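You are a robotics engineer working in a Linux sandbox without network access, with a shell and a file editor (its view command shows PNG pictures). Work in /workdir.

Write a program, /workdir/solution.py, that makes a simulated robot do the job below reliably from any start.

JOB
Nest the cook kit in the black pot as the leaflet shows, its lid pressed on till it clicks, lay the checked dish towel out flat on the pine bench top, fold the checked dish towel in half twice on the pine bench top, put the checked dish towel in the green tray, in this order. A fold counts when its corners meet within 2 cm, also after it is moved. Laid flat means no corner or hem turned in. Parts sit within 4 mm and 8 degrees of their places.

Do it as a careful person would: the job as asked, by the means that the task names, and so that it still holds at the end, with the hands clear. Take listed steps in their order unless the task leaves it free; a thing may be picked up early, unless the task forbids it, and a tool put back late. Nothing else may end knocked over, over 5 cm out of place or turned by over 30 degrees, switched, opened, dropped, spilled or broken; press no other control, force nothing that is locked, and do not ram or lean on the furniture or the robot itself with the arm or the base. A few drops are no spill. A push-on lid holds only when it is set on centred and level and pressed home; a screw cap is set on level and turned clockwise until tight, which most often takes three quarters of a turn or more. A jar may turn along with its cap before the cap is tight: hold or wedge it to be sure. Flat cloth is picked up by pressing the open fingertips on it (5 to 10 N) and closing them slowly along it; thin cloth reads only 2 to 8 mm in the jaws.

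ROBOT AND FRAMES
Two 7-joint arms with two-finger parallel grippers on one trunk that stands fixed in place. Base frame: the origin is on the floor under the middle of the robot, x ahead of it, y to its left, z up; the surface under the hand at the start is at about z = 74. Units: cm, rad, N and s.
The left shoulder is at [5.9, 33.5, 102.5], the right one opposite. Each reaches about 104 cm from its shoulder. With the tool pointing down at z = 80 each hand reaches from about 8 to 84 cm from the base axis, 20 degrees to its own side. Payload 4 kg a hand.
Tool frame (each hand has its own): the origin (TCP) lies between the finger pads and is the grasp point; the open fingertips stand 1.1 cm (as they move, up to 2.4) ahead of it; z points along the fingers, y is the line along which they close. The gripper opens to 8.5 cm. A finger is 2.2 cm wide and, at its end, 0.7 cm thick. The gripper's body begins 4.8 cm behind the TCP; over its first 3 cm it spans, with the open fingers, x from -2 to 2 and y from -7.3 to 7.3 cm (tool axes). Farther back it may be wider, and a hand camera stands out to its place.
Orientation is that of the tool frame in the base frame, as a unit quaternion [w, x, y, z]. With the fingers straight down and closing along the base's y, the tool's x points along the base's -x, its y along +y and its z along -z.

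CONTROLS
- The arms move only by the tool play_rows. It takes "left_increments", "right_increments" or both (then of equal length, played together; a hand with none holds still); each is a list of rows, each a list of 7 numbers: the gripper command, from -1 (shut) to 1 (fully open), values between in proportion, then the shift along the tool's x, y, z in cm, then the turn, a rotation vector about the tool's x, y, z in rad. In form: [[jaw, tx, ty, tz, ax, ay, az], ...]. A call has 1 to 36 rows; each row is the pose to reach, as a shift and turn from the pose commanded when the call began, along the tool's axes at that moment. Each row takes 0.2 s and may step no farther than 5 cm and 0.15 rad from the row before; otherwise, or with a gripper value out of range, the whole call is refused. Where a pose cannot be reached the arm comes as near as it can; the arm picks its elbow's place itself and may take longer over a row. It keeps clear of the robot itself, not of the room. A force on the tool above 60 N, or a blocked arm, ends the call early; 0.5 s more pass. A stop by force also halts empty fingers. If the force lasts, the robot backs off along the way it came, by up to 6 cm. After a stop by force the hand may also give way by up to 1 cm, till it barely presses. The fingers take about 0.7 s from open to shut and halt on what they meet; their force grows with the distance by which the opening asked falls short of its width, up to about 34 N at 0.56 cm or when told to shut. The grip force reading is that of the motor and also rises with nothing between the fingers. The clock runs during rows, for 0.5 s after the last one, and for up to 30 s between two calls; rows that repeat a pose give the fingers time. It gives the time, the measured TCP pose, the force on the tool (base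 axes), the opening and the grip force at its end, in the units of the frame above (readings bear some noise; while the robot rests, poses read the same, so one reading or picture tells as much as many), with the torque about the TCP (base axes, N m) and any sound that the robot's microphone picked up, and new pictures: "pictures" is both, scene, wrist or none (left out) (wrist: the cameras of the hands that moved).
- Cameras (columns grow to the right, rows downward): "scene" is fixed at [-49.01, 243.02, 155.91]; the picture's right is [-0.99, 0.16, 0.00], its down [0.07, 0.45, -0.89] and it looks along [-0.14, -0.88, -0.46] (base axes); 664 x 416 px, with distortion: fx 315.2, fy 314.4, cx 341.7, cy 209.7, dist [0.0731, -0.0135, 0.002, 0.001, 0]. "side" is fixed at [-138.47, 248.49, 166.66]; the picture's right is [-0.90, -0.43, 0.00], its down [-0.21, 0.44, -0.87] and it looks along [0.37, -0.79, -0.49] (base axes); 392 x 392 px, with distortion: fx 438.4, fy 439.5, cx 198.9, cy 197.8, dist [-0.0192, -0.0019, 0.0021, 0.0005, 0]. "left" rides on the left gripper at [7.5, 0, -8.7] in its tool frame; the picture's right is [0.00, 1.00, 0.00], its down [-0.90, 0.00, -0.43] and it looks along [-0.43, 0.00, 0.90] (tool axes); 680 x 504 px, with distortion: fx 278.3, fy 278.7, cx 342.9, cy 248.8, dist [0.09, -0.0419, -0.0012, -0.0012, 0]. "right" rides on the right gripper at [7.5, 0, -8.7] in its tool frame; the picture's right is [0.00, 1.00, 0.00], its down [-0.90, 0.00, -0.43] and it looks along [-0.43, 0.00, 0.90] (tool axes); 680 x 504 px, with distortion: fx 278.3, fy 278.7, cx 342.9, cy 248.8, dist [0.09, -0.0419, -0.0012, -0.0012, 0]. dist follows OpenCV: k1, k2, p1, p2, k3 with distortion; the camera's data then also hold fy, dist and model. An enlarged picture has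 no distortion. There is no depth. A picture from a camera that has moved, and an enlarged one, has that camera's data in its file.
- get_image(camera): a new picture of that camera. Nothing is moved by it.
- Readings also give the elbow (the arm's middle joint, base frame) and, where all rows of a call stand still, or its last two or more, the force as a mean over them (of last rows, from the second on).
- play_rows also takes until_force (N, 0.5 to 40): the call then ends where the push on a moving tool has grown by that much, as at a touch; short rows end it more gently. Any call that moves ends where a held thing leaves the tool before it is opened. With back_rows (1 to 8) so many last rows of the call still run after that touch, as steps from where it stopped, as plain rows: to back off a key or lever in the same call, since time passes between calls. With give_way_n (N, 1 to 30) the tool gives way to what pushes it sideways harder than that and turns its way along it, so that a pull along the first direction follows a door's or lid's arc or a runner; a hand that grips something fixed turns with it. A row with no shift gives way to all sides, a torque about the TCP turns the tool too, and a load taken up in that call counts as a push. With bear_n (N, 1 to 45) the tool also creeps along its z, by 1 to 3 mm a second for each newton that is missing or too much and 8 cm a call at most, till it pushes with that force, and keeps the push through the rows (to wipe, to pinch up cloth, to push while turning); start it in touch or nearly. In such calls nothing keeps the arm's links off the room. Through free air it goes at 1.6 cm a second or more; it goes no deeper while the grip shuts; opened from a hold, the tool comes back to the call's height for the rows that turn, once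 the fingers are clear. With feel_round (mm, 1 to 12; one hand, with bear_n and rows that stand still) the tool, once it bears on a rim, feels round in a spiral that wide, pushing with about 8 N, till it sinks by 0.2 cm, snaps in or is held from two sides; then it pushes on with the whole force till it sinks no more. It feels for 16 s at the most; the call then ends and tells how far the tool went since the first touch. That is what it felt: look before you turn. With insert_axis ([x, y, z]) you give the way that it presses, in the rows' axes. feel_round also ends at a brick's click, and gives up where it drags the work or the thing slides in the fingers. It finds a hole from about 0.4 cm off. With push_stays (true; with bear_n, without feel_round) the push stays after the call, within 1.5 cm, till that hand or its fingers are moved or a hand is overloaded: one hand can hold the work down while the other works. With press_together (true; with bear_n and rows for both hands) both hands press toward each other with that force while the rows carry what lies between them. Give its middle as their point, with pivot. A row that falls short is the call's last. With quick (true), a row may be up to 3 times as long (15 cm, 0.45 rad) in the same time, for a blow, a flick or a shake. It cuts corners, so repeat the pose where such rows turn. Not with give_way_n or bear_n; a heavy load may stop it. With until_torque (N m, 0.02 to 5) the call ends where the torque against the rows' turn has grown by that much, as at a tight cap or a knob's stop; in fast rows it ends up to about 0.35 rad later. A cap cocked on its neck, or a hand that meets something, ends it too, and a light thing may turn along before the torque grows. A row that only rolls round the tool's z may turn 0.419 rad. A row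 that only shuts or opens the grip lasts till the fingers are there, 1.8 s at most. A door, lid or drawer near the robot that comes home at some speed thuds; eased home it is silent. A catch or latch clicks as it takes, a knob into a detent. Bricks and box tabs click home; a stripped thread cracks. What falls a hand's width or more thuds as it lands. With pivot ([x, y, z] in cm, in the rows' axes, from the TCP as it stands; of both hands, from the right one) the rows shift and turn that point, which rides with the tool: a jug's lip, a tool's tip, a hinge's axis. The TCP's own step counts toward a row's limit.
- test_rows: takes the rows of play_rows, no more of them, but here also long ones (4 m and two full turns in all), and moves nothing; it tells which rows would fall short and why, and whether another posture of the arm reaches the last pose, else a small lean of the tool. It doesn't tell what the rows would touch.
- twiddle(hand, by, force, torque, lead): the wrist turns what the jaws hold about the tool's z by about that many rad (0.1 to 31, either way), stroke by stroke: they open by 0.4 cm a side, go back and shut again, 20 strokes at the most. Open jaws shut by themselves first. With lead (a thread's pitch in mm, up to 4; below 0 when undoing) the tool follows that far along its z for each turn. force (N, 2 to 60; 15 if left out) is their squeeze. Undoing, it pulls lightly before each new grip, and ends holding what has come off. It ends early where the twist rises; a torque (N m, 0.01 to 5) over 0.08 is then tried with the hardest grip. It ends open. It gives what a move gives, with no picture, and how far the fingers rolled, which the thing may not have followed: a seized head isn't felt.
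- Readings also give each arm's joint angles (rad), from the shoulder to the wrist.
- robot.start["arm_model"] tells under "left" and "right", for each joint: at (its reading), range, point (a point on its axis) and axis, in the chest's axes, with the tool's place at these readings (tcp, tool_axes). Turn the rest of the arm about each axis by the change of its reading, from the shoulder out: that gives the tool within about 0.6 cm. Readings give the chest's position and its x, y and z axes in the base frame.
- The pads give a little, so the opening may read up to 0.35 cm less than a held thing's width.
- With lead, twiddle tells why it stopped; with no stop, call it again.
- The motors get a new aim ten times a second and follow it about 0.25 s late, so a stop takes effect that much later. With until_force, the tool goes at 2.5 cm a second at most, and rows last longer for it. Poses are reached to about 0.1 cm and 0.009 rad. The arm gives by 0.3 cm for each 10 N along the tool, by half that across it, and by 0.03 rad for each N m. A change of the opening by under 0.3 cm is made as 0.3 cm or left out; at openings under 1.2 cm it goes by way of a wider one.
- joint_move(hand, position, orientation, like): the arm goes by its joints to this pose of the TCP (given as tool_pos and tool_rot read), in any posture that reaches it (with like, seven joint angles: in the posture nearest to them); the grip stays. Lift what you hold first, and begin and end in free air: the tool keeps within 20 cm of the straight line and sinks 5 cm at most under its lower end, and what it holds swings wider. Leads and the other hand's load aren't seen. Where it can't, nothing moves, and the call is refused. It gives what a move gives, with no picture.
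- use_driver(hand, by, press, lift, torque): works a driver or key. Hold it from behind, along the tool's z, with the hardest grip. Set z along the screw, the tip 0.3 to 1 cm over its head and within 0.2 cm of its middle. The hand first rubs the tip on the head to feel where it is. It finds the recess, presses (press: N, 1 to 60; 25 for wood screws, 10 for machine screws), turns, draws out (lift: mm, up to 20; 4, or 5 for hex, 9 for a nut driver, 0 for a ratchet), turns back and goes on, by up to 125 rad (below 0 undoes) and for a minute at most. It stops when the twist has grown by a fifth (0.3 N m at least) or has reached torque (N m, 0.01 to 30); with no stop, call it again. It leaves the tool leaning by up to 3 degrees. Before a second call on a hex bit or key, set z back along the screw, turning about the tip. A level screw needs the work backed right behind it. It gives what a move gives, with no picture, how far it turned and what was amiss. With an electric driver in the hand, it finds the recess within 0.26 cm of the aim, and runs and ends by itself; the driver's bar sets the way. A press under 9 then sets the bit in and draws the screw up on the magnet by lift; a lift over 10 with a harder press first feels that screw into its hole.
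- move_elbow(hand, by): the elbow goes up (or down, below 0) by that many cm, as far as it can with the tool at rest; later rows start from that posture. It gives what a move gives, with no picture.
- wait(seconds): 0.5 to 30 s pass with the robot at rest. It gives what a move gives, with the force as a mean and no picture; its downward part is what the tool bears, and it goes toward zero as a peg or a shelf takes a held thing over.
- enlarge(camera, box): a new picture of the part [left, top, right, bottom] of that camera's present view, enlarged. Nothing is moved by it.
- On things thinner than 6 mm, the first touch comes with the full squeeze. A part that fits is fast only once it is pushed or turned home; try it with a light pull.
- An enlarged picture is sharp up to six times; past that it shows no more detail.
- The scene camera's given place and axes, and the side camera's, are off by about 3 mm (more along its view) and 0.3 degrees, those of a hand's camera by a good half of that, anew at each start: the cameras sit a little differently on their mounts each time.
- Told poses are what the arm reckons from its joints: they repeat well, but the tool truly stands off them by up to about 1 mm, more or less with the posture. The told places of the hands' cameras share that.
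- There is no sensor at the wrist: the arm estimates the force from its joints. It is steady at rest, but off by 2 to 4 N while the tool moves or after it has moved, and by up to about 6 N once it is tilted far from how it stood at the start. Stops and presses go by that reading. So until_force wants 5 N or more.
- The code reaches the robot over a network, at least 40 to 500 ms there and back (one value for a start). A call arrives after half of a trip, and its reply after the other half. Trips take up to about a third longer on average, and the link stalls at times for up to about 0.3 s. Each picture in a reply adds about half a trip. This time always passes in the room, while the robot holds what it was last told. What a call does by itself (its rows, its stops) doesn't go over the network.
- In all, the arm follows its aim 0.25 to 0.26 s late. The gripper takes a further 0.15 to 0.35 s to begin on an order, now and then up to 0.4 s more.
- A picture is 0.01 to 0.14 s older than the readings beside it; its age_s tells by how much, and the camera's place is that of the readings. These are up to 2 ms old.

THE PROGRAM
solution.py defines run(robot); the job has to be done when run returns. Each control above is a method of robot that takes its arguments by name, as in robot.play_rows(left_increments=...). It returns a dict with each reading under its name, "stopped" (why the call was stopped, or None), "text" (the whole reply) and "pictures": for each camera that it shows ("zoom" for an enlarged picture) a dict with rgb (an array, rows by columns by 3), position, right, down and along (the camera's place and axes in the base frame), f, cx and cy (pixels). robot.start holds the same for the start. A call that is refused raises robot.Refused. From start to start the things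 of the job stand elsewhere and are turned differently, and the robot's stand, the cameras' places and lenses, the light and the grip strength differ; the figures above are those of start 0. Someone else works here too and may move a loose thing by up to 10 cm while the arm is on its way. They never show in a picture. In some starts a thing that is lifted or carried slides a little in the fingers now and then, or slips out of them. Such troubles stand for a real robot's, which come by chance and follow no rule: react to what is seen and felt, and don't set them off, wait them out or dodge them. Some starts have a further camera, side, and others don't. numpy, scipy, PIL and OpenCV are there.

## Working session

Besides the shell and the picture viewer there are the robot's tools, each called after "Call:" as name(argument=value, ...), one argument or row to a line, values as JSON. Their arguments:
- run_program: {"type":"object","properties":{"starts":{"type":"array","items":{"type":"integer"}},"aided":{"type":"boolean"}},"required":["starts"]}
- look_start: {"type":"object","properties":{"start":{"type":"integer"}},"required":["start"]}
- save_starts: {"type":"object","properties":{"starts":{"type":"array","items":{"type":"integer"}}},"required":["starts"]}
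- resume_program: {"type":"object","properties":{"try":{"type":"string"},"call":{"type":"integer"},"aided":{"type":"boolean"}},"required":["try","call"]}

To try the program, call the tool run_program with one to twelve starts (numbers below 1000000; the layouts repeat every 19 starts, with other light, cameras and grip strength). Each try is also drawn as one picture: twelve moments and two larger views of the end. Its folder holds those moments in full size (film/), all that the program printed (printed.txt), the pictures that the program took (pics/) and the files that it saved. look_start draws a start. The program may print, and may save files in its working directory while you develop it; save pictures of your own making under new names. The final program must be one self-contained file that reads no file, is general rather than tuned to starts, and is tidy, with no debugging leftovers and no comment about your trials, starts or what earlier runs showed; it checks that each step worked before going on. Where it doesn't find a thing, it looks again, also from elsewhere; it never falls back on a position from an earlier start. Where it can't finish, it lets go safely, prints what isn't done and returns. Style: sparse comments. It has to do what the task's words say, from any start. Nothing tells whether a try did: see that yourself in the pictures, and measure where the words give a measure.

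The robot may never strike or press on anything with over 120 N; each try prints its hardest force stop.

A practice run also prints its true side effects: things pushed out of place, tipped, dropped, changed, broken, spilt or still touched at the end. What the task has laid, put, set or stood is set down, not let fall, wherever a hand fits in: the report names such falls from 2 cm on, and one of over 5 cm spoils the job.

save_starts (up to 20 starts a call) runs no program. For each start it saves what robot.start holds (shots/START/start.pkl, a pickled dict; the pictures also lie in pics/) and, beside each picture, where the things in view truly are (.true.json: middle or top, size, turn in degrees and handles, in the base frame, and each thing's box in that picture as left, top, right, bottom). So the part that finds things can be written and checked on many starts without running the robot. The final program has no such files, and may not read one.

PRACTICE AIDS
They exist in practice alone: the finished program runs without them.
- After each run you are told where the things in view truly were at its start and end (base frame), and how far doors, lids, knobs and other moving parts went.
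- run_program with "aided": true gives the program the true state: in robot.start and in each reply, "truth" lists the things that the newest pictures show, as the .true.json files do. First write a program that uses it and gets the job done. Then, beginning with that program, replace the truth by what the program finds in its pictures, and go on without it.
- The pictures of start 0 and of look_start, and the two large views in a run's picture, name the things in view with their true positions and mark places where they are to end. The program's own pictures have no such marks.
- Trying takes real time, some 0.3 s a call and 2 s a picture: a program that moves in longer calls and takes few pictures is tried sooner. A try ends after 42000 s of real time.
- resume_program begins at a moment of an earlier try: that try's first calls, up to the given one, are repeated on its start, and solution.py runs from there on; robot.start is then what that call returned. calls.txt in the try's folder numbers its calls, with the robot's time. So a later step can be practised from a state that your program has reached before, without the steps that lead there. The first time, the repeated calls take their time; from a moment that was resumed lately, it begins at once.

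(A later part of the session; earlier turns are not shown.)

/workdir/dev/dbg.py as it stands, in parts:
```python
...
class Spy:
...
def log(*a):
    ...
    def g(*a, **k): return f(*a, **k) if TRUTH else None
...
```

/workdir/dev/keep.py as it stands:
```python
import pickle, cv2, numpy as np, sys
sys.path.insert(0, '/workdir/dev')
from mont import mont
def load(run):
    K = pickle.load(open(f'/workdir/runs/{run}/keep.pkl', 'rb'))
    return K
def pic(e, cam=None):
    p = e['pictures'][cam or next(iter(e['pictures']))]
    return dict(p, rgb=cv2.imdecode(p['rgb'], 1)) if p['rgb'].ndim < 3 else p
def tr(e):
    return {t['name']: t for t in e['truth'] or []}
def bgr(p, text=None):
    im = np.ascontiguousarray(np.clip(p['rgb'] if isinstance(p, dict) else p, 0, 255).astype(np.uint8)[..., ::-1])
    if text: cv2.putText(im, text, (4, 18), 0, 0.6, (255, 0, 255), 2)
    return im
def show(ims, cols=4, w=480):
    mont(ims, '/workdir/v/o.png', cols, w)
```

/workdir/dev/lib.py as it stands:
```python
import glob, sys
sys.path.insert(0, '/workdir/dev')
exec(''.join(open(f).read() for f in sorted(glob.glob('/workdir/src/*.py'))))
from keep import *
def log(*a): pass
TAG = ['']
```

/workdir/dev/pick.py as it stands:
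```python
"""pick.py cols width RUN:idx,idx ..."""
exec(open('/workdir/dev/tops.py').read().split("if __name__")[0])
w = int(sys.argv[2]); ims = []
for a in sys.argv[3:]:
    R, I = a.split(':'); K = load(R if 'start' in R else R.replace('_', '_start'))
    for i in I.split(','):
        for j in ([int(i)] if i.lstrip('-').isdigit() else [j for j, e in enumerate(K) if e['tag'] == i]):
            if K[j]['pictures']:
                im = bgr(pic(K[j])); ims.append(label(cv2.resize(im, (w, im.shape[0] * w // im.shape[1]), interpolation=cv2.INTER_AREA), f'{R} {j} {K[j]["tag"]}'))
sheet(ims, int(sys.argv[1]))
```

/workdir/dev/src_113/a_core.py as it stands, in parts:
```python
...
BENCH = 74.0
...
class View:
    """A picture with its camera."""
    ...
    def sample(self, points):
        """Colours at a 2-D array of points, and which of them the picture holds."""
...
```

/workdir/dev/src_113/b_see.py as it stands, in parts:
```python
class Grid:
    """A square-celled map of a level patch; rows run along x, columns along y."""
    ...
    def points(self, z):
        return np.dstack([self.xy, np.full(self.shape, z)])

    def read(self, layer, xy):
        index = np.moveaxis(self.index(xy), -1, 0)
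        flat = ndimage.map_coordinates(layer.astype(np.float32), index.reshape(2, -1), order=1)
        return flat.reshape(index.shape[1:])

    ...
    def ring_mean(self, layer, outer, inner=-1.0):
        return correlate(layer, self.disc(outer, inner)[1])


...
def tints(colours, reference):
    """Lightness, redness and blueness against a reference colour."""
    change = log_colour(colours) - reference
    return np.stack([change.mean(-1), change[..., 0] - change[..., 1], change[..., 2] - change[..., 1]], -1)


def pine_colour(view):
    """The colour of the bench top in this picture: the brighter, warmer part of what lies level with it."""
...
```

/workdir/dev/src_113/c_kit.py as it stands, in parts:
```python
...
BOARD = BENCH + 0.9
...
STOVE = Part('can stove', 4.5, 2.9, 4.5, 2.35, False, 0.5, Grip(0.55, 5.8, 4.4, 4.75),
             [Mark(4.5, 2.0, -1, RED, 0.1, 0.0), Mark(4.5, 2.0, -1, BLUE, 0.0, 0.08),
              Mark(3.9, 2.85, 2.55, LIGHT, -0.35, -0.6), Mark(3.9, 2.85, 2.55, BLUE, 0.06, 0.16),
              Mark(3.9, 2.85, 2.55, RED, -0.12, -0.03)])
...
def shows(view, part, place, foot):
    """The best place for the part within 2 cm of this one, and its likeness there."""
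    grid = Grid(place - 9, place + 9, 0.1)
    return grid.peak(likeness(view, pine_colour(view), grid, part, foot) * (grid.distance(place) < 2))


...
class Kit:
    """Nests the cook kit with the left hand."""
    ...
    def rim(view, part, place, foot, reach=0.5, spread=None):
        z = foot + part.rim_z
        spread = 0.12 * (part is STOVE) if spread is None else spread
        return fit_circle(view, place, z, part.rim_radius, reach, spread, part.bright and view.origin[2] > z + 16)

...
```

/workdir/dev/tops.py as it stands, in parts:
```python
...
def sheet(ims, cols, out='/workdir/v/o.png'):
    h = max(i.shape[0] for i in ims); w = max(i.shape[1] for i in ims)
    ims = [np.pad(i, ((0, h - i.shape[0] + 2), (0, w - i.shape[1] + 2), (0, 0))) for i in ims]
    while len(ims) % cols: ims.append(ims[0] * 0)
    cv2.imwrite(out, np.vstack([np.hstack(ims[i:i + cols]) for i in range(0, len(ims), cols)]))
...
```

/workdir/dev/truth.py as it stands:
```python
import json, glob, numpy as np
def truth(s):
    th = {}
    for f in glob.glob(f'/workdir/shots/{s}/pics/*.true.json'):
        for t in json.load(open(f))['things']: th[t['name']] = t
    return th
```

View /workdir/v/o.png

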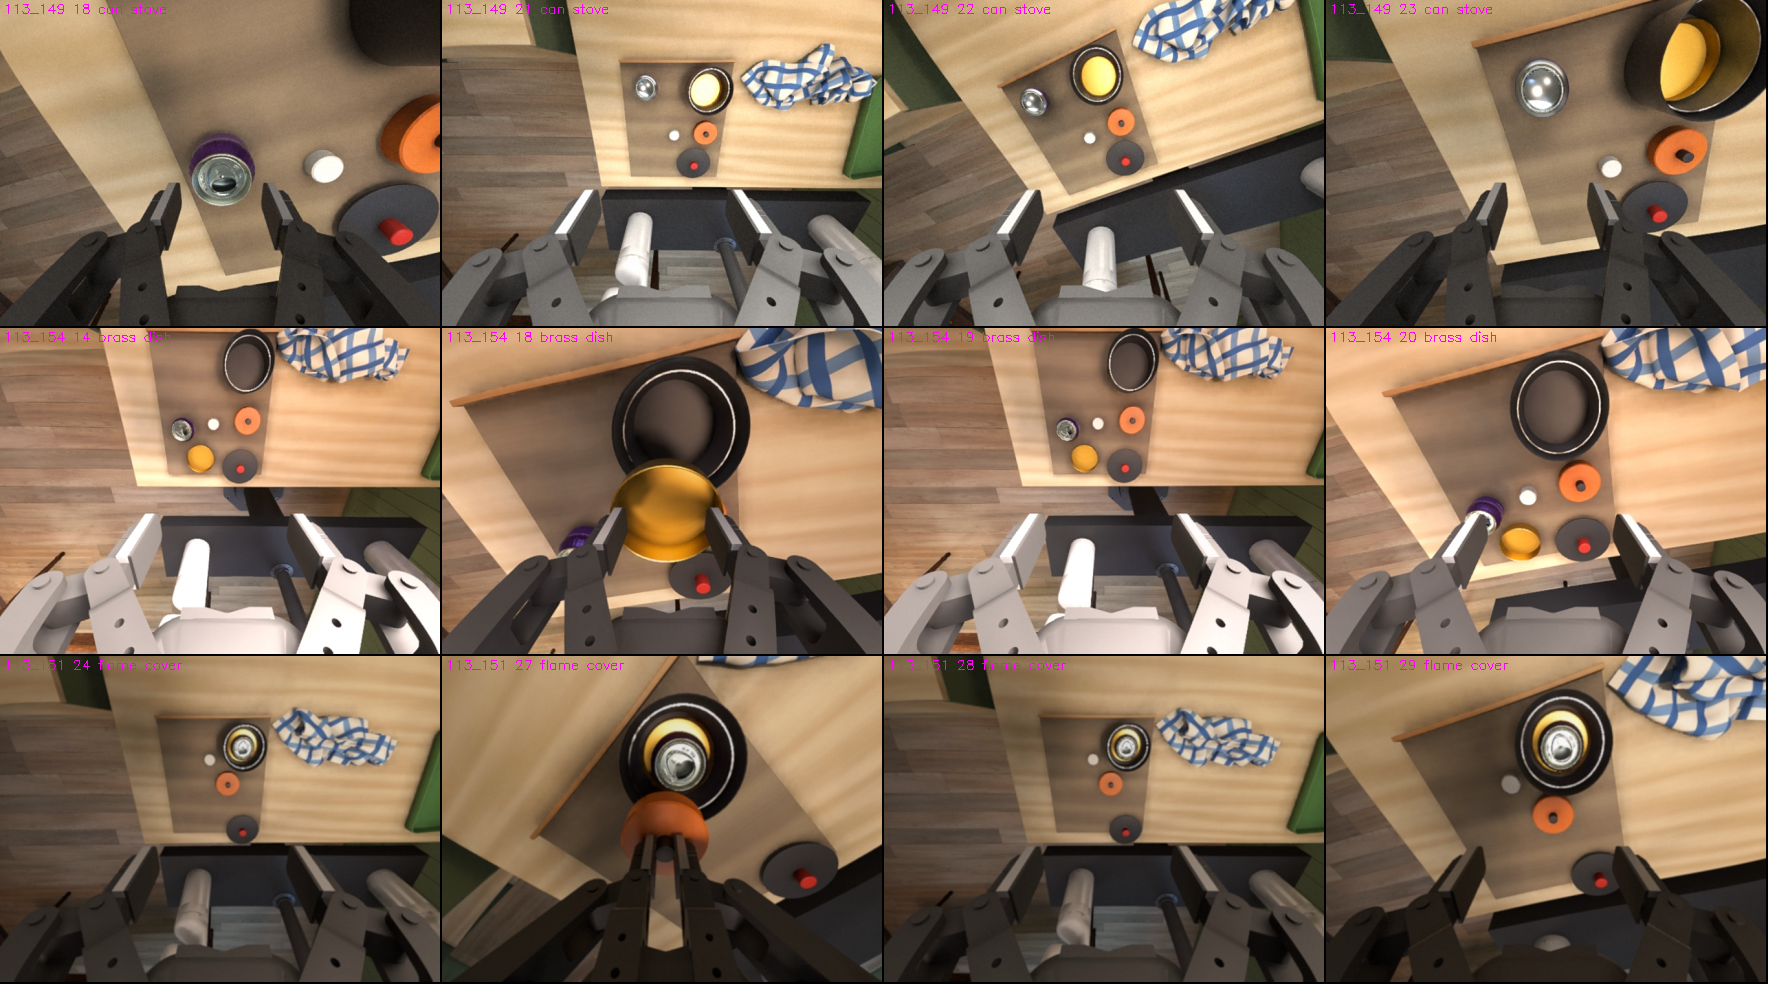

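```bash
cd /workdir && sed -n '1,/kit ok/p' runs/113_start150/log.txt | cut -c1-150 | sed -n '60,80p'; grep -h "  lid " runs/11[13]_*/log.txt | awk '{print $5}' | tr '\n' ' '; echo; for f in runs/11[13]_*/log.txt; do grep -A6 "locate can stove" $f | grep "width\|weak" | awk '{printf "%s/%s ", $(NF-1),$NF}'; echo -n "| "; done; echo
cat > /tmp/k.py <<'E'
exec(open('/workdir/dev/tops.py').read().split("if __name__")[0])
K=load('113_start149')
for j in (17,21,22,23,25):
    v=View(pic(K[j])); p=np.array(tr(K[j])['purple can stove']['centre'][:2]); pine=pine_colour(v); g=Grid(p-9,p+9,0.1)
    print(j,[round(float(g.read(g.ring_mean(tints(v.sample(g.points(BOARD+m.z))[0],pine)[...,m.tint],m.outer,m.inner),p[None])[0]),2) for m in STOVE.marks],[(m.low,m.high) for m in STOVE.marks] if j==17 else '', shows(v,STOVE,p,BOARD)[1],[round(Kit.rim(v,STOVE,p,z,spread=0.0).support,2) for z in (BOARD,BENCH)], Kit.rim(v,STOVE,p,BOARD))
ims=[]
for j in (17,23):
    v=View(pic(K[j])); p=np.array(tr(K[j])['purple can stove']['centre'][:2]); g=Grid(p-5,p+5,0.025); ims.append(bgr(v.sample(g.points(BOARD+4.5))[0]))
sheet(ims,2)
E
python3 /tmp/k.py; cat dev/kitdata.py | head -40; ls -d runs/*/keep.pkl | wc -l
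```

```text
[174 298s p41]   lid 0.51 [0.0, 0.0] 82.10
[177 302s p41]   lid 0.51 [0.0, 0.0] 82.10
[186 317s p43] locate lid [0.12, 0.14] 0.63 74.90 0.81
[189 322s p44]   hover [-0.04, -0.04] 0.57 true [-0.12, -0.14] yaw 2.83 [0.0, 0.0]
[193 330s p44]   width 2.18 20.30
[195 332s p45]   pot [-0.04, -0.01] 0.59 true [-0.06, -0.17]
[196 334s p45]   width 2.18 20.30
[199 337s p45]   lid 0.15 [0.0, 0.0] 82.10
[200 340s p45]    !! heard: snap
[204 345s p46] RESULT kit ok
0.21 0.18 0.14 0.18 0.11 0.08 0.19 0.16 0.07 0.14 0.14 0.10 0.54 0.54 0.53 0.53 0.54 0.51 0.51 0.15 0.07 0.18 0.14 0.22 0.13 0.12 0.11 
4.76/18.40 4.76/18.00 | 4.64/17.50 4.64/17.80 | 4.64/17.90 4.64/17.50 | 4.67/5.80 4.67/5.80 | 4.71/17.80 4.71/17.30 | 4.68/18.10 4.68/18.80 | 4.64/4.20 | 4.64/17.00 4.64/16.90 | 4.64/17.80 4.64/17.90 | 4.76/17.20 4.76/18.20 | 4.75/17.20 4.75/17.10 | 4.60/18.50 4.60/18.70 | 4.73/16.00 4.73/16.60 | 3.80/0.00 | 4.67/6.00 4.67/4.40 4.67/4.60 4.67/4.00 | 4.67/20.90 4.67/21.00 | 4.69/17.30 4.69/17.70 | 4.76/17.60 4.76/16.90 | | 4.73/17.50 4.73/17.70 | 4.64/17.10 | 4.63/17.40 4.63/16.70 | 4.71/17.20 4.71/16.70 | 4.71/18.70 4.71/18.50 4.71/18.60 4.71/18.40 | 
17 [-0.17, 0.15, -0.42, 0.17, 0.05] [(0.1, 0.0), (0.0, 0.08), (-0.35, -0.6), (0.06, 0.16), (-0.12, -0.03)] 0.9255638718605042 [0.83, 0.69] Circle(centre=array([43.51166667, 30.59333333]), radius=np.float64(2.37), support=0.8420308232307434)
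21 [-0.16, 0.23, -0.53, 0.21, -0.09]  0.23714320361614227 [0.49, 0.52] Circle(centre=array([52.875     , 28.66666667]), radius=np.float64(2.23), support=0.5512392520904541)
22 [-0.16, 0.22, -0.62, 0.27, -0.1]  0.38060975074768066 [0.55, 0.53] Circle(centre=array([53.        , 28.08333333]), radius=np.float64(2.4699999999999998), support=0.5475002527236938)
23 [-0.18, 0.26, -0.39, 0.24, -0.1]  0.0649886280298233 [0.59, 0.67] Circle(centre=array([52.96833333, 28.59333333]), radius=np.float64(2.24), support=0.6749322414398193)
25 [-0.19, 0.25, -0.36, 0.23, -0.11]  0.04855180159211159 [0.6, 0.65] Circle(centre=array([52.98      , 28.58333333]), radius=np.float64(2.23), support=0.662434995174408)
import sys, glob, os, pickle; sys.path.insert(0, '/workdir/dev')
from keep import *
from truth import truth
def overviews():
    for d in sorted(glob.glob('/workdir/runs/02[1-9]_*') + glob.glob('/workdir/runs/0[3-9]*')):
        if not os.path.exists(d + '/keep.pkl'): continue
        for e in load(os.path.basename(d)):
            if e['tag'].startswith('overview') and 'left' in e['pictures'] and e['truth']:
                yield os.path.basename(d) + e['tag'][8:], pic(e, 'left'), tr(e)
def shots():
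    for d in sorted(glob.glob('/workdir/shots/*'), key=lambda d: int(os.path.basename(d))):
        s = int(os.path.basename(d))
        yield 'shot%d' % s, pickle.load(open(d + '/start.pkl', 'rb'))['pictures']['left'], truth(s)
179
```

View /workdir/v/o.png

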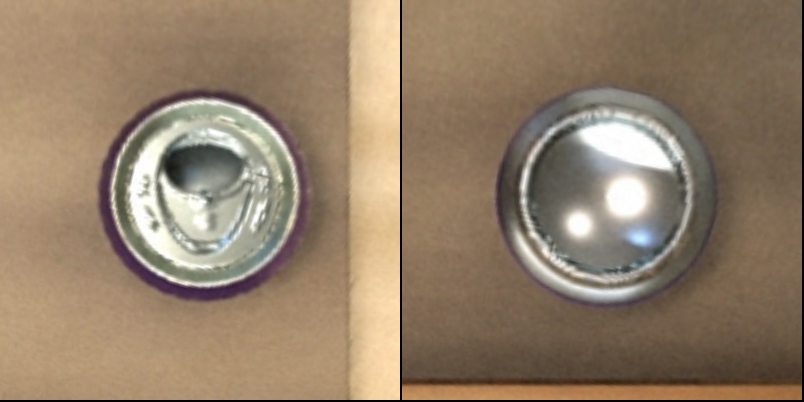

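```bash
cd /workdir && python3 - <<'E'
import glob,re,collections
n=collections.Counter(); low=collections.defaultdict(list); seen=set()
for f in sorted(glob.glob('runs/*/log.txt')+glob.glob('runs/0[2-5]*/printed.txt')):
    part=None; L=open(f).read().split('\n')
    for i,l in enumerate(L):
        if 'kit ok' in l: break
        m=re.search(r'locate ([a-z ]+) \[',l)
        if m:
            if m.group(1)!=part: n[m.group(1)]+=1
            part=m.group(1)
            if part=='can stove': seen.add(f.split('start')[1].split('/')[0])
        if part and ('left the tool' in l or 'thud' in l): print(f[5:18],part,l[:110],'<<',L[i-1][-60:])
        if part and '  lowered' in l: low[part].append((float(l.split('lowered')[1].split()[0]),f[5:18]))
        if part and ']   lid ' in l: low[part].append((float(l.split('lid')[1].split()[0]),f[5:18]))
print(n,len(seen))
import numpy as np
for p,v in low.items():
    m=np.median([x for x,_ in v]); print(p,m,sorted(set((round(x,1),r) for x,r in v if abs(x-m)>0.22)))
E
sed -n 56,66p runs/113_start149/calls.txt
```

```text
026_start49/l can stove [64 115s p19]    !! heard: thud << [63 113s p19]   width 4.60 17.80
026_start49/l can stove [64 115s p19]    !! stopped in row 6 (left hand): the held thing left the tool; the commanded pose is now the  << [64 115s p19]    !! heard: thud
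104_start124/ can stove [62 105s p18]    !! stopped in row 7 (left hand): the held thing left the tool; the commanded pose is now the  << [61 103s p18]   width 4.65 18.40
104_start130/ can stove [239 444s p55]    !! stopped in row 21 (right hand): the held thing left the tool; the commanded pose is now t << [238 439s p55]   pinched l 0.24/36 r 0.16/22
104_start130/ can stove [239 444s p55] UPSET stopped in row 21 (right hand): the held thing left the tool; the commanded pose is now t << ng left the tool; the commanded pose is now the measured one
104_start130/ can stove [338 697s p66]    !! stopped in row 21 (right hand): the held thing left the tool; the commanded pose is now t << [337 692s p66]   pinched l 0.24/37 r 0.16/16
104_start130/ can stove [338 697s p66] UPSET stopped in row 21 (right hand): the held thing left the tool; the commanded pose is now t << ng left the tool; the commanded pose is now the measured one
104_start130/ can stove [458 979s p79]    !! stopped in row 3 (right hand): the held thing left the tool; the commanded pose is now th << [457 978s p79]   pinched l 0.24/37 r 0.20/21
104_start130/ can stove [458 979s p79] UPSET stopped in row 3 (right hand): the held thing left the tool; the commanded pose is now th << ng left the tool; the commanded pose is now the measured one
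111_start142/ can stove [61 118s p18]    !! heard: thud << [60 116s p18]   width 4.64 4.20
111_start142/ can stove [61 118s p18]    !! stopped in row 4 (left hand): the held thing left the tool; the commanded pose is now the  << [61 118s p18]    !! heard: thud
111_start142/ can stove [62 120s p18]    !! heard: thud, thud << ng left the tool; the commanded pose is now the measured one
113_start149/ can stove [62 94s p18]    !! stopped in row 1 (left hand): the held thing left the tool; the commanded pose is now the m << [61 93s p18]   width 3.80 0.00
113_start156/ can stove [63 106s p19]    !! heard: thud << [62 104s p19]   pot [0.0, 0.0] 0.68 true [0.01, 0.08]
113_start156/ can stove [63 106s p19]    !! stopped in row 4 (left hand): the held thing left the tool; the commanded pose is now the  << [63 106s p19]    !! heard: thud
Counter({'windscreen ring': 60, 'brass dish': 57, 'can stove': 55, 'flame cover': 50, 'fuel measure': 48, 'lid': 48}) 55
windscreen ring 0.21 [(0.6, '026_start41/l'), (2.6, '113_start159/'), (2.8, '113_start150/')]
brass dish 1.99 [(7.2, '104_start131/')]
can stove 0.01 [(2.5, '104_start129/'), (6.9, '113_start159/')]
flame cover 0.03 []
fuel measure 0.0 []
lid 0.14 [(-0.3, '104_start132/'), (-0.2, '026_start41/l'), (-0.2, '026_start47/l'), (-0.2, '072_start118/'), (-0.1, '072_start121/'), (0.5, '113_start150/')]
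56 87.8 s play_rows
57 87.9 s get_image
58 89.4 s play_rows
59 91.0 s play_rows
60 91.9 s play_rows
61 93.3 s play_rows
62 93.7 s play_rows
63 98.2 s play_rows
64 99.6 s play_rows
65 101.1 s play_rows
66 103.2 s play_rows
```

```bash
cd /workdir && ls -d runs/*start49 runs/*start124 runs/*start142; for r in 026_start49 104_start124 109_start124 111_start142 113_start156; do echo == $r; grep -A8 "left the tool" runs/$r/log.txt | head -12 | cut -c1-170; done; cat runs/109_start124/log.txt | head -20 | cut -c1-170;  sed -n '/locate can stove/,/locate flame/p' runs/113_start159/log.txt | cut -c1-150; ls runs/026_start49 runs/104_start124
```

```text
runs/026_start49
runs/027_start49
runs/104_start124
runs/109_start124
runs/111_start142
== 026_start49
[64 115s p19]    !! stopped in row 6 (left hand): the held thing left the tool; the commanded pose is now the measured one
[70 126s p20]   inspect pot [0.21, 0.14] part [-0.27, -1.07] 0.35 true [-17.7, 7.1] -0.45 dish [-0.33, 0.3] [-0.2, 0.2]
[72 128s p21] locate can stove [-1.41, -0.4] 0.22 74.90 0.00
[84 153s p27] Traceback (most recent call last):
  File "solution.py", line 792, in run
    body(SPY[0])
    ~~~~^^^^^^^^
  File "solution.py", line 808, in body
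    k = Kit(a); k.run(); log('mount', a.mount['left'])
== 104_start124
[62 105s p18]    !! stopped in row 7 (left hand): the held thing left the tool; the commanded pose is now the measured one
[68 116s p19]   inspect pot [-0.1, 0.07] part [-0.27, -1.2] 0.36 true [3.6, 8.3] 0.15 dish [-0.28, 0.03] [-0.1, 0.0]
[70 119s p20] locate can stove [-23.24, -2.09] 0.24 74.90 0.00
[82 142s p26] RESULT kit FAILED the can stove is not nested
[84 146s p27] bench 31.75 1.96 1.11 0.33 pot says [31.7, 2.16]
[87 152s p28]   tray [53.06, -47.45] [29.26, 28.88] -10.18 true [52.7, -47.8, 74.4] -100.00
[90 159s p28]   rim 0.28 36.30
[95 168s p29]   tray [48.8, -66.6] [29.2, 28.8] 0.00 true [48.5, -66.6, 74.4] -90.00
[98 173s p30] state towel 62,-32,0.1 56,-23,0.1 66,-8,0.1 73,-15,0.2 0.22 top 6.8 sides 20.4 11.1 17.4 9.6
== 109_start124
[13 113s p5]    !! stopped in row 3 (left hand): the held thing left the tool; the commanded pose is now the measured one
[14 113s p6] slow [58.18, 14.6, 90.12] [-1.28, 0.8, -12.32] 4.09 0.10 
[16 114s p7] slow [59.26, 12.94, 90.05] [-2.46, 2.36, -12.25] 4.40 0.20 
[18 116s p8] slow [60.4, 11.14, 90.08] [-3.6, 4.16, -12.28] 4.40 0.10 
[20 118s p9] fast [51.51, 24.54, 90.11] [5.29, -9.24, -12.31] 4.40 0.10 
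[22 121s p10] fast [60.38, 11.19, 90.06] [-3.58, 4.11, -12.26] 4.40 0.10 
[24 123s p11] fast [51.41, 24.52, 90.11] [5.39, -9.22, -12.31] 4.40 0.10 
[26 126s p12] fast [60.4, 11.17, 89.94] [-3.6, 4.13, -12.14] 4.40 0.10 
[28 128s p13] fast [51.42, 24.45, 90.11] [5.38, -9.15, -12.31] 4.40 0.00 
== 111_start142
[61 118s p18]    !! stopped in row 4 (left hand): the held thing left the tool; the commanded pose is now the measured one
[62 120s p18]    !! heard: thud, thud
[67 129s p19]   inspect pot [-0.08, 0.2] part [0.48, -0.49] 0.34 true [-223.4, 181.0] -74.75 dish [-0.45, 0.21] [-0.4, 0.3]
[69 132s p20] locate can stove [205.57, -176.49] 0.21 74.90 0.00
== 113_start156
[63 106s p19]    !! stopped in row 4 (left hand): the held thing left the tool; the commanded pose is now the measured one
[69 116s p20]   inspect pot [-0.01, -0.08] part [-0.48, 0.12] 0.89 true [-0.5, 0.1] 0.05 dish [0.09, -0.23] [0.0, -0.2]
[72 120s p21]   hover [-0.07, 0.02] 0.89 true [-0.0, 0.05] yaw 2.69 [0.0, 0.0]
[76 126s p21]   width 4.72 17.40
[78 127s p22]   pot [0.01, 0.01] 0.67 true [0.01, 0.08]
[79 129s p22]   width 4.72 17.80
[84 139s p22]   lowered 0.03
[88 144s p23]   inspect pot [0.02, -0.07] part [-0.06, -0.06] 0.89 true [-0.1, 0.0] 0.05 dish [0.03, -0.14] [0.0, -0.1]
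[90 146s p24] locate flame cover [-0.02, -0.08] 0.63 74.90 0.90
[2 104s p0] start [51.42, 24.46, 90.09] [0.08, 0.04, -3.89] 4.65 18.30 {'size': [5.8, 5.8, 4.5], 'yaw': -90.0, 'tilt': 1, 'foot_top_z': [83.9, 88.5]}
[2 104s p0] 18.82
[4 105s p1] slow [52.55, 22.77, 90.04] [0.05, 0.03, -3.84] 4.65 18.40 
[6 107s p2] slow [53.7, 21.14, 90.1] [0.1, 0.06, -3.9] 4.65 18.10 
[8 108s p3] slow [54.73, 19.57, 90.16] [0.07, 0.03, -3.86] 4.65 17.90 
[10 110s p4] slow [55.95, 17.8, 90.04] [0.05, 0.1, -3.84] 4.65 18.10 
[12 111s p5] slow [57.04, 16.22, 90.11] [0.06, 0.08, -3.91] 4.65 18.20 
[13 113s p5]    !! stopped in row 3 (left hand): the held thing left the tool; the commanded pose is now the measured one
[14 113s p6] slow [58.18, 14.6, 90.12] [-1.28, 0.8, -12.32] 4.09 0.10 
[16 114s p7] slow [59.26, 12.94, 90.05] [-2.46, 2.36, -12.25] 4.40 0.20 
[18 116s p8] slow [60.4, 11.14, 90.08] [-3.6, 4.16, -12.28] 4.40 0.10 
[20 118s p9] fast [51.51, 24.54, 90.11] [5.29, -9.24, -12.31] 4.40 0.10 
[22 121s p10] fast [60.38, 11.19, 90.06] [-3.58, 4.11, -12.26] 4.40 0.10 
[24 123s p11] fast [51.41, 24.52, 90.11] [5.39, -9.22, -12.31] 4.40 0.10 
[26 126s p12] fast [60.4, 11.17, 89.94] [-3.6, 4.13, -12.14] 4.40 0.10 
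[28 128s p13] fast [51.42, 24.45, 90.11] [5.38, -9.15, -12.31] 4.40 0.00 
[30 130s p14] fast [60.42, 11.21, 90.13] [-3.62, 4.09, -12.33] 4.40 0.00 
[77 119s p23] locate can stove [0.01, 0.06] 0.86 74.90 0.94
[80 123s p24]   hover [-0.1, 0.04] 0.72 true [-0.01, -0.06] yaw 2.80 [0.0, 0.0]
[84 128s p24]   width 4.71 18.70
[86 131s p25]   pot [-0.05, 0.02] 0.64 true [-0.05, -0.1]
[87 133s p25]   width 4.71 18.50
[89 135s p25]   lowered 6.91
[96 146s p26]   inspect pot [0.04, 0.08] part [-0.45, -0.81] 0.39 true [-9.8, 18.7] -0.45 dish [0.05, 0.11] [0.0, 0.2]
[98 149s p27] locate can stove [0.01, 0.08] 0.85 74.90 0.94
[101 153s p28]   hover [-0.02, 0.05] 0.72 true [-0.01, -0.08] yaw 2.80 [0.0, 0.0]
[105 159s p28]   width 4.71 18.60
[107 161s p29]   pot [-0.04, 0.01] 0.64 true [-0.04, -0.08]
[108 162s p29]   width 4.71 18.40
[110 168s p29]   lowered -0.04
[114 172s p30]   inspect pot [0.05, 0.12] part [-0.1, 0.04] 0.89 true [-0.1, 0.1] 0.05 dish [0.05, 0.11] [0.0, 0.2]
[116 174s p31] locate flame cover [-0.1, 0.12] 0.64 74.90 0.91
runs/026_start49:
calls.txt
film.png
keep.pkl
log.txt
printed.txt
solution.py

runs/104_start124:
calls.txt
film.png
keep.pkl
log.txt
printed.txt
solution.py
```

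```bash
cd /workdir && cat > dev/f3.py <<'E'
import re, sys, glob, ast, numpy as np
for f in sorted(glob.glob('/workdir/runs/%s*/log.txt' % sys.argv[1])):
    tip=np.zeros(2); f1=g=jut=aim=''; stage=0
    for l in open(f):
        if 'fold1 bottom-top' in l: f1 = l.split('bottom-top')[1].strip().replace(', ', ','); stage=0
        if 'corner grip' in l: g = ' '.join(l.split('grip')[1].split()[:3])
        if 'RESULT pick' in l: aim += ' '+' '.join(l.split()[-2:])
        if 'RESULT aim [' in l: tip = np.array(ast.literal_eval(l.split('aim ')[1].split(']')[0] + ']'))
        if 'RESULT fan' in l: fan=l.split('fan ')[1].split(']')[0]+']'
        for tag in sys.argv[2].split(','):
            if 'RESULT %s max' % tag in l:
                C = np.array(ast.literal_eval(re.search(r'\[\[.*\]\]', l).group(0))); m=np.array(ast.literal_eval(re.search(r'at (\[.*\])', l).group(1)))
                if stage == 0: print(f[-11:-8], 'call', l.split()[0][1:], f1, 'grip', g, aim); aim=''; stage=1
                if abs(m[1] - tip[1]) < 8: C += m - [*tip, 0]
                else: C = np.column_stack([-C[:,1], C[:,0], C[:,2]+m[2]])
                print('    ', tag[:3], ' '.join('(%4.1f %4.1f %3.1f)' % tuple(c) for c in C), 'max', l.split('max')[1].split()[0], 'top', l.split()[-1], fan if tag=='checked' else g if tag=='gripped' else '')
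E
python3 dev/f3.py 113 turned,released,checked,gripped
```

```text
148 call 436 L [0.2,1.8,-0.8] R [-0.2,0.7,-0.8] grip 0.90 0.24 18.90  aim 3.10
     tur ( 1.9  1.2 3.9) ( 0.3  1.0 0.1) ( 0.2  0.5 1.1) ( 1.0  2.1 2.8) max 4.1 top 3.9 
     rel ( 1.3 -0.1 1.6) ( 0.3  1.0 0.1) ( 0.3  0.3 0.9) ( 0.9  0.5 1.0) max 2.1 top 2.5 
     che ( 1.1  0.1 1.1) ( 0.3  1.1 0.1) ( 0.1  0.4 0.6) ( 0.8  0.6 0.7) max 1.6 top 2.5 [0.5, 0.7]
     gri ( 0.2 -0.9 3.1) (-0.1  0.8 2.6) (-0.2 -0.1 3.1) ( 0.0  0.1 2.8) max 1.8 top 3.2 0.89 0.41 45.20
     che ( 0.7 -0.5 1.2) (-0.7  0.9 0.5) (-0.5 -0.2 1.0) ( 0.6 -0.0 0.8) max 2.1 top 3.3 [0.3, 1.1]
150 call 335 L [0.3,-0.2,-0.8] R [0.3,-0.3,-0.5] grip 1.10 0.29 20.80  aim 3.50
     tur ( 0.6 -0.1 0.3) ( 1.2  2.2 3.0) ( 0.9  2.0 3.2) ( 0.3  0.3 0.8) max 3.7 top 3.2 
     rel ( 0.5 -0.1 0.1) ( 1.2  0.7 1.7) ( 1.2  0.2 1.0) ( 0.3  0.4 0.5) max 1.9 top 2.1 
     che ( 0.5 -0.1 0.1) ( 0.7  0.4 0.7) ( 1.0 -0.6 0.5) ( 0.2  0.4 0.3) max 1.2 top 1.9 [0.75, 0.3]
     gri ( 0.1  0.2 2.7) (-0.1  0.2 3.2) ( 0.4 -0.8 2.8) (-0.3  0.5 3.0) max 1.5 top 3.2 0.96 0.45 20.40
     che (-0.5 -0.2 0.5) ( 0.2  0.8 1.5) ( 0.8 -0.7 1.0) (-0.6  0.2 1.0) max 1.7 top 2.8 [1.35, 0.95]
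152 call 409 L [0.1,0.0,-1.0] R [0.8,-0.1,0.0] grip 0.87 0.24 38.00  aim 3.50
     tur ( 1.1  2.1 3.5) ( 0.9  0.0 0.3) ( 0.2  0.3 0.6) ( 1.0  2.1 3.5) max 3.8 top 3.5 
     rel ( 0.2  0.4 1.8) ( 0.8  0.0 0.3) ( 0.2  0.4 0.6) ( 0.3  0.5 0.7) max 1.7 top 2.3 
     che (-0.5 -0.2 0.9) ( 0.8  0.0 0.1) ( 0.1  0.2 0.1) (-0.3 -0.3 0.1) max 1.5 top 2.5 [0.25, 0.15]
     gri (-0.5 -0.1 3.2) ( 0.8  0.4 1.5) ( 0.1  0.4 2.2) (-0.2 -0.5 2.7) max 2.2 top 3.2 0.91 0.37 38.20
     che (-0.2 -0.0 1.7) ( 0.4  0.3 0.5) (-0.1  0.2 0.6) (-0.1 -0.4 0.6) max 1.4 top 3.8 [0.4, 0.25]
153 call 455 L [0.7,1.4,-1.1] R [-2.0,0.9,-0.5] grip 0.89 0.29 10.60  aim 3.50
     tur ( 1.4  1.6 3.7) (-1.4  1.4 0.1) ( 0.3 -0.1 0.8) ( 0.6  2.6 2.6) max 4.6 top 3.7 
     rel ( 0.7  1.2 1.3) (-1.5  1.4 0.1) ( 0.2 -0.0 0.8) ( 0.5  1.8 0.6) max 2.5 top 2.8 
155 call 411 L [0.2,-0.1,-0.1] R [0.5,-0.4,-0.3] grip 0.93 0.24 40.30  aim 3.50
     tur ( 1.0  2.1 3.5) ( 0.5 -0.3 0.0) ( 0.4  0.1 0.9) ( 0.7  2.0 3.5) max 4.3 top 3.6 
     rel ( 6.0 -2.2 0.2) ( 1.6  0.0 0.1) ( 1.5  0.4 0.7) ( 6.0 -1.2 1.0) max 5.1 top 2.7 
155 call 563 L [0.0,0.0,-0.3] R [1.0,0.9,-1.5] grip 0.90 0.24 40.00  aim 3.50
     tur ( 1.2  1.9 3.8) ( 2.4  0.8 0.5) ( 0.8 -0.2 1.4) ( 1.1  1.9 3.7) max 3.7 top 3.8 
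     rel ( 0.2  0.6 3.1) ( 2.0  0.7 0.5) ( 0.5 -0.4 1.2) ( 0.6 -0.8 1.7) max 3.2 top 3.1 
     che (-0.2  0.1 1.5) ( 2.1  0.7 0.3) ( 0.3 -0.5 0.5) ( 0.6 -1.8 0.8) max 3.0 top 2.1 [1.75, 0.3]
156 call 315 L [0.2,-0.4,-0.2] R [0.4,-0.6,-0.6] grip 0.89 0.24 26.50  aim 3.10
     tur ( 0.4  1.6 3.2) (-0.2  0.8 0.6) ( 0.1  0.1 0.1) ( 0.6  2.0 2.9) max 3.5 top 3.4 
     rel ( 0.8 -1.2 0.8) (-0.2  0.8 0.7) (-0.0  0.1 0.1) ( 0.8  0.4 1.0) max 2.2 top 2.3 
     che ( 0.8 -1.3 0.8) (-0.2  0.8 0.7) (-0.0  0.2 0.1) ( 0.7  0.4 0.7) max 2.3 top 2.3 [1.7, 1.1]
156 call 456 L [-0.9,1.1,-0.5] R [0.5,-0.5,-0.5] grip 1.15 0.28 8.40  aim 3.50
     tur ( 1.0  1.9 3.2) (-0.5  1.0 0.6) (-0.2  0.4 0.1) ( 1.6  2.6 2.5) max 3.7 top 3.5 
     rel ( 0.6  0.9 1.1) (-0.6  1.1 0.6) (-0.2  0.4 0.1) ( 1.1  1.9 0.8) max 2.1 top 2.4 
     che ( 0.5  0.9 0.9) (-0.6  1.1 0.6) (-0.2  0.4 0.1) ( 1.0  1.9 0.7) max 2.0 top 2.4 [1.8, 1.15]
157 call 268 L [-0.9,-0.4,0.0] R [0.7,0.0,-0.1] grip 0.69 0.24 38.20  aim 3.10
     tur ( 0.2  0.2 0.4) ( 1.0  2.0 3.0) ( 2.0  1.8 3.2) ( 0.7  0.1 0.1) max 3.8 top 3.2 
     rel ( 0.1  0.2 0.3) ( 0.7  0.6 1.5) ( 0.9  0.3 1.6) ( 0.6  0.1 0.1) max 1.5 top 3.1 
     che ( 0.1  0.2 0.3) ( 0.6  0.6 0.9) ( 0.7 -0.4 1.0) ( 0.6  0.1 0.1) max 1.1 top 3.2 [0.3, 0.45]
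     gri (-0.3  0.1 3.1) (-0.1  0.6 2.9) ( 0.3 -0.7 3.0) ( 0.2  0.1 2.5) max 1.4 top 3.1 1.07 0.43 38.20
     che (-0.4 -0.1 1.0) ( 0.0  0.9 1.5) ( 0.4 -0.3 1.6) (-0.1 -0.4 0.5) max 1.6 top 3.5 [0.35, 0.65]
157 call 475 L [-0.2,0.2,-0.4] R [0.6,-0.2,-0.1] grip 0.87 0.24 37.70  aim 3.10
     tur ( 0.5 -0.2 1.0) ( 0.7  1.8 3.5) ( 0.8  1.8 3.7) ( 0.9 -0.4 0.1) max 4.2 top 3.7 
     rel ( 0.0 -0.1 0.2) ( 0.0 -0.6 1.2) (-0.2 -0.5 2.2) ( 0.4 -0.3 0.1) max 2.2 top 3.2 
     che (-0.5  0.1 0.2) (-1.0 -2.2 0.1) (-1.9 -1.2 0.4) ( 0.0 -0.3 0.1) max 2.4 top 3.3 [0.8, 0.1]
158 call 335 L [0.2,0.1,-0.9] R [0.7,-0.2,-1.3] grip 0.53 0.23 43.70  aim 3.50
     tur ( 0.2  0.0 1.6) ( 0.9  2.1 3.5) ( 1.0  2.2 3.6) ( 0.7 -0.7 0.1) max 4.6 top 3.6 
     rel ( 0.1 -0.0 1.3) ( 0.2  1.1 1.1) ( 0.3  0.8 2.3) ( 0.7 -0.7 0.1) max 2.6 top 2.3 
     che (-0.1 -0.2 0.5) (-0.5  1.4 0.7) (-0.9  0.6 0.8) ( 0.6 -0.7 0.1) max 2.4 top 2.0 [0.65, 0.1]
     gri ( 0.5 -0.5 2.5) (-0.5  1.2 3.2) (-1.0  0.2 4.2) ( 1.1 -0.9 1.6) max 3.5 top 4.2 0.09 0.34 43.70
     che ( 0.3 -0.7 1.0) (-0.5  0.8 1.2) (-1.1  1.0 2.2) ( 1.3 -1.0 0.4) max 3.6 top 2.9 [1.7, 0.35]
158 call 643 L [1.6,-0.6,-1.7] R [0.2,-0.4,-0.5] grip 0.89 0.27 16.50  aim 3.50
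     tur ( 0.2 -0.3 0.2) ( 1.1  2.4 3.0) ( 0.9  1.9 3.5) ( 0.2  0.2 0.6) max 4.0 top 3.5 
     rel ( 0.2 -0.2 0.0) ( 1.8  1.5 2.5) ( 1.0  0.2 1.7) ( 0.1  0.2 0.5) max 3.4 top 2.6 
     che ( 0.0 -0.5 0.1) (-0.2  0.7 2.3) ( 0.1 -0.3 1.0) (-0.4  0.0 0.3) max 2.5 top 2.3 [0.75, 0.2]
     gri ( 0.7 -0.3 1.7) (-0.6  0.5 3.1) ( 0.2 -0.2 2.3) (-0.1  0.0 2.4) max 2.1 top 3.1 1.06 0.42 44.30
     che (-0.0 -0.6 0.5) (-0.1  1.0 2.6) ( 0.4 -0.2 1.8) (-0.2 -0.2 1.0) max 2.6 top 3.5 [1.55, 0.2]
159 call 351 L [0.3,0.1,-0.8] R [0.7,-0.4,-0.8] grip 0.94 0.27 13.50  aim 3.50
     tur ( 0.4  0.7 1.3) ( 0.9  2.0 3.1) ( 1.1  2.0 3.3) ( 0.8 -0.0 0.1) max 3.8 top 3.3 
     rel ( 0.2  0.5 0.5) ( 0.7  0.4 0.7) ( 0.7  1.1 0.7) ( 0.8 -0.1 0.1) max 1.3 top 2.5 
     che ( 0.2  0.4 0.5) ( 0.6  0.4 0.7) ( 0.7  1.0 0.7) ( 0.8 -0.1 0.1) max 1.3 top 2.5 [1.0, 0.5]
     gri (-0.2 -0.0 3.0) ( 0.1 -0.1 2.9) (-0.1  0.2 3.1) ( 0.4 -0.1 2.3) max 1.0 top 3.2 0.89 0.46 33.30
     che (-0.4 -0.1 1.1) ( 0.4 -0.1 1.2) ( 0.1  0.8 1.2) ( 0.1 -0.5 0.5) max 1.4 top 2.3 [1.25, 0.5]
159 call 550 L [0.1,0.7,-2.2] R [0.3,0.4,-0.9] grip 0.99 0.27 10.60  aim 3.50
     tur ( 1.2  2.0 3.4) ( 0.5  0.4 0.1) (-0.0  0.2 1.1) ( 1.1  2.2 2.9) max 3.7 top 3.4 
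     rel ( 1.0  1.4 1.4) ( 0.5  0.4 0.1) ( 0.1  0.3 1.1) ( 0.8  1.5 0.6) max 1.7 top 3.0 
     che ( 0.8  1.4 1.2) ( 0.5  0.4 0.1) (-0.0  0.2 0.8) ( 0.7  1.5 0.5) max 1.5 top 3.0 [1.25, 0.5]
     gri (-0.4 -0.1 3.3) ( 0.8  0.9 1.6) (-0.2 -1.0 3.0) (-0.2  0.3 3.0) max 2.6 top 3.3 1.18 0.46 34.60
     che (-0.1  0.3 1.6) ( 0.6  0.6 0.5) (-0.6 -1.1 1.1) ( 0.0  0.3 1.1) max 2.2 top 2.5 [1.45, 0.85]
```

```bash
cd /workdir && python3 dev/pick.py 5 380 113_153:quartered 113_155:quartered,stack 113_156:stack 113_157:stack 113_158:stack 113_148:stack
```

```text
(no output)
```

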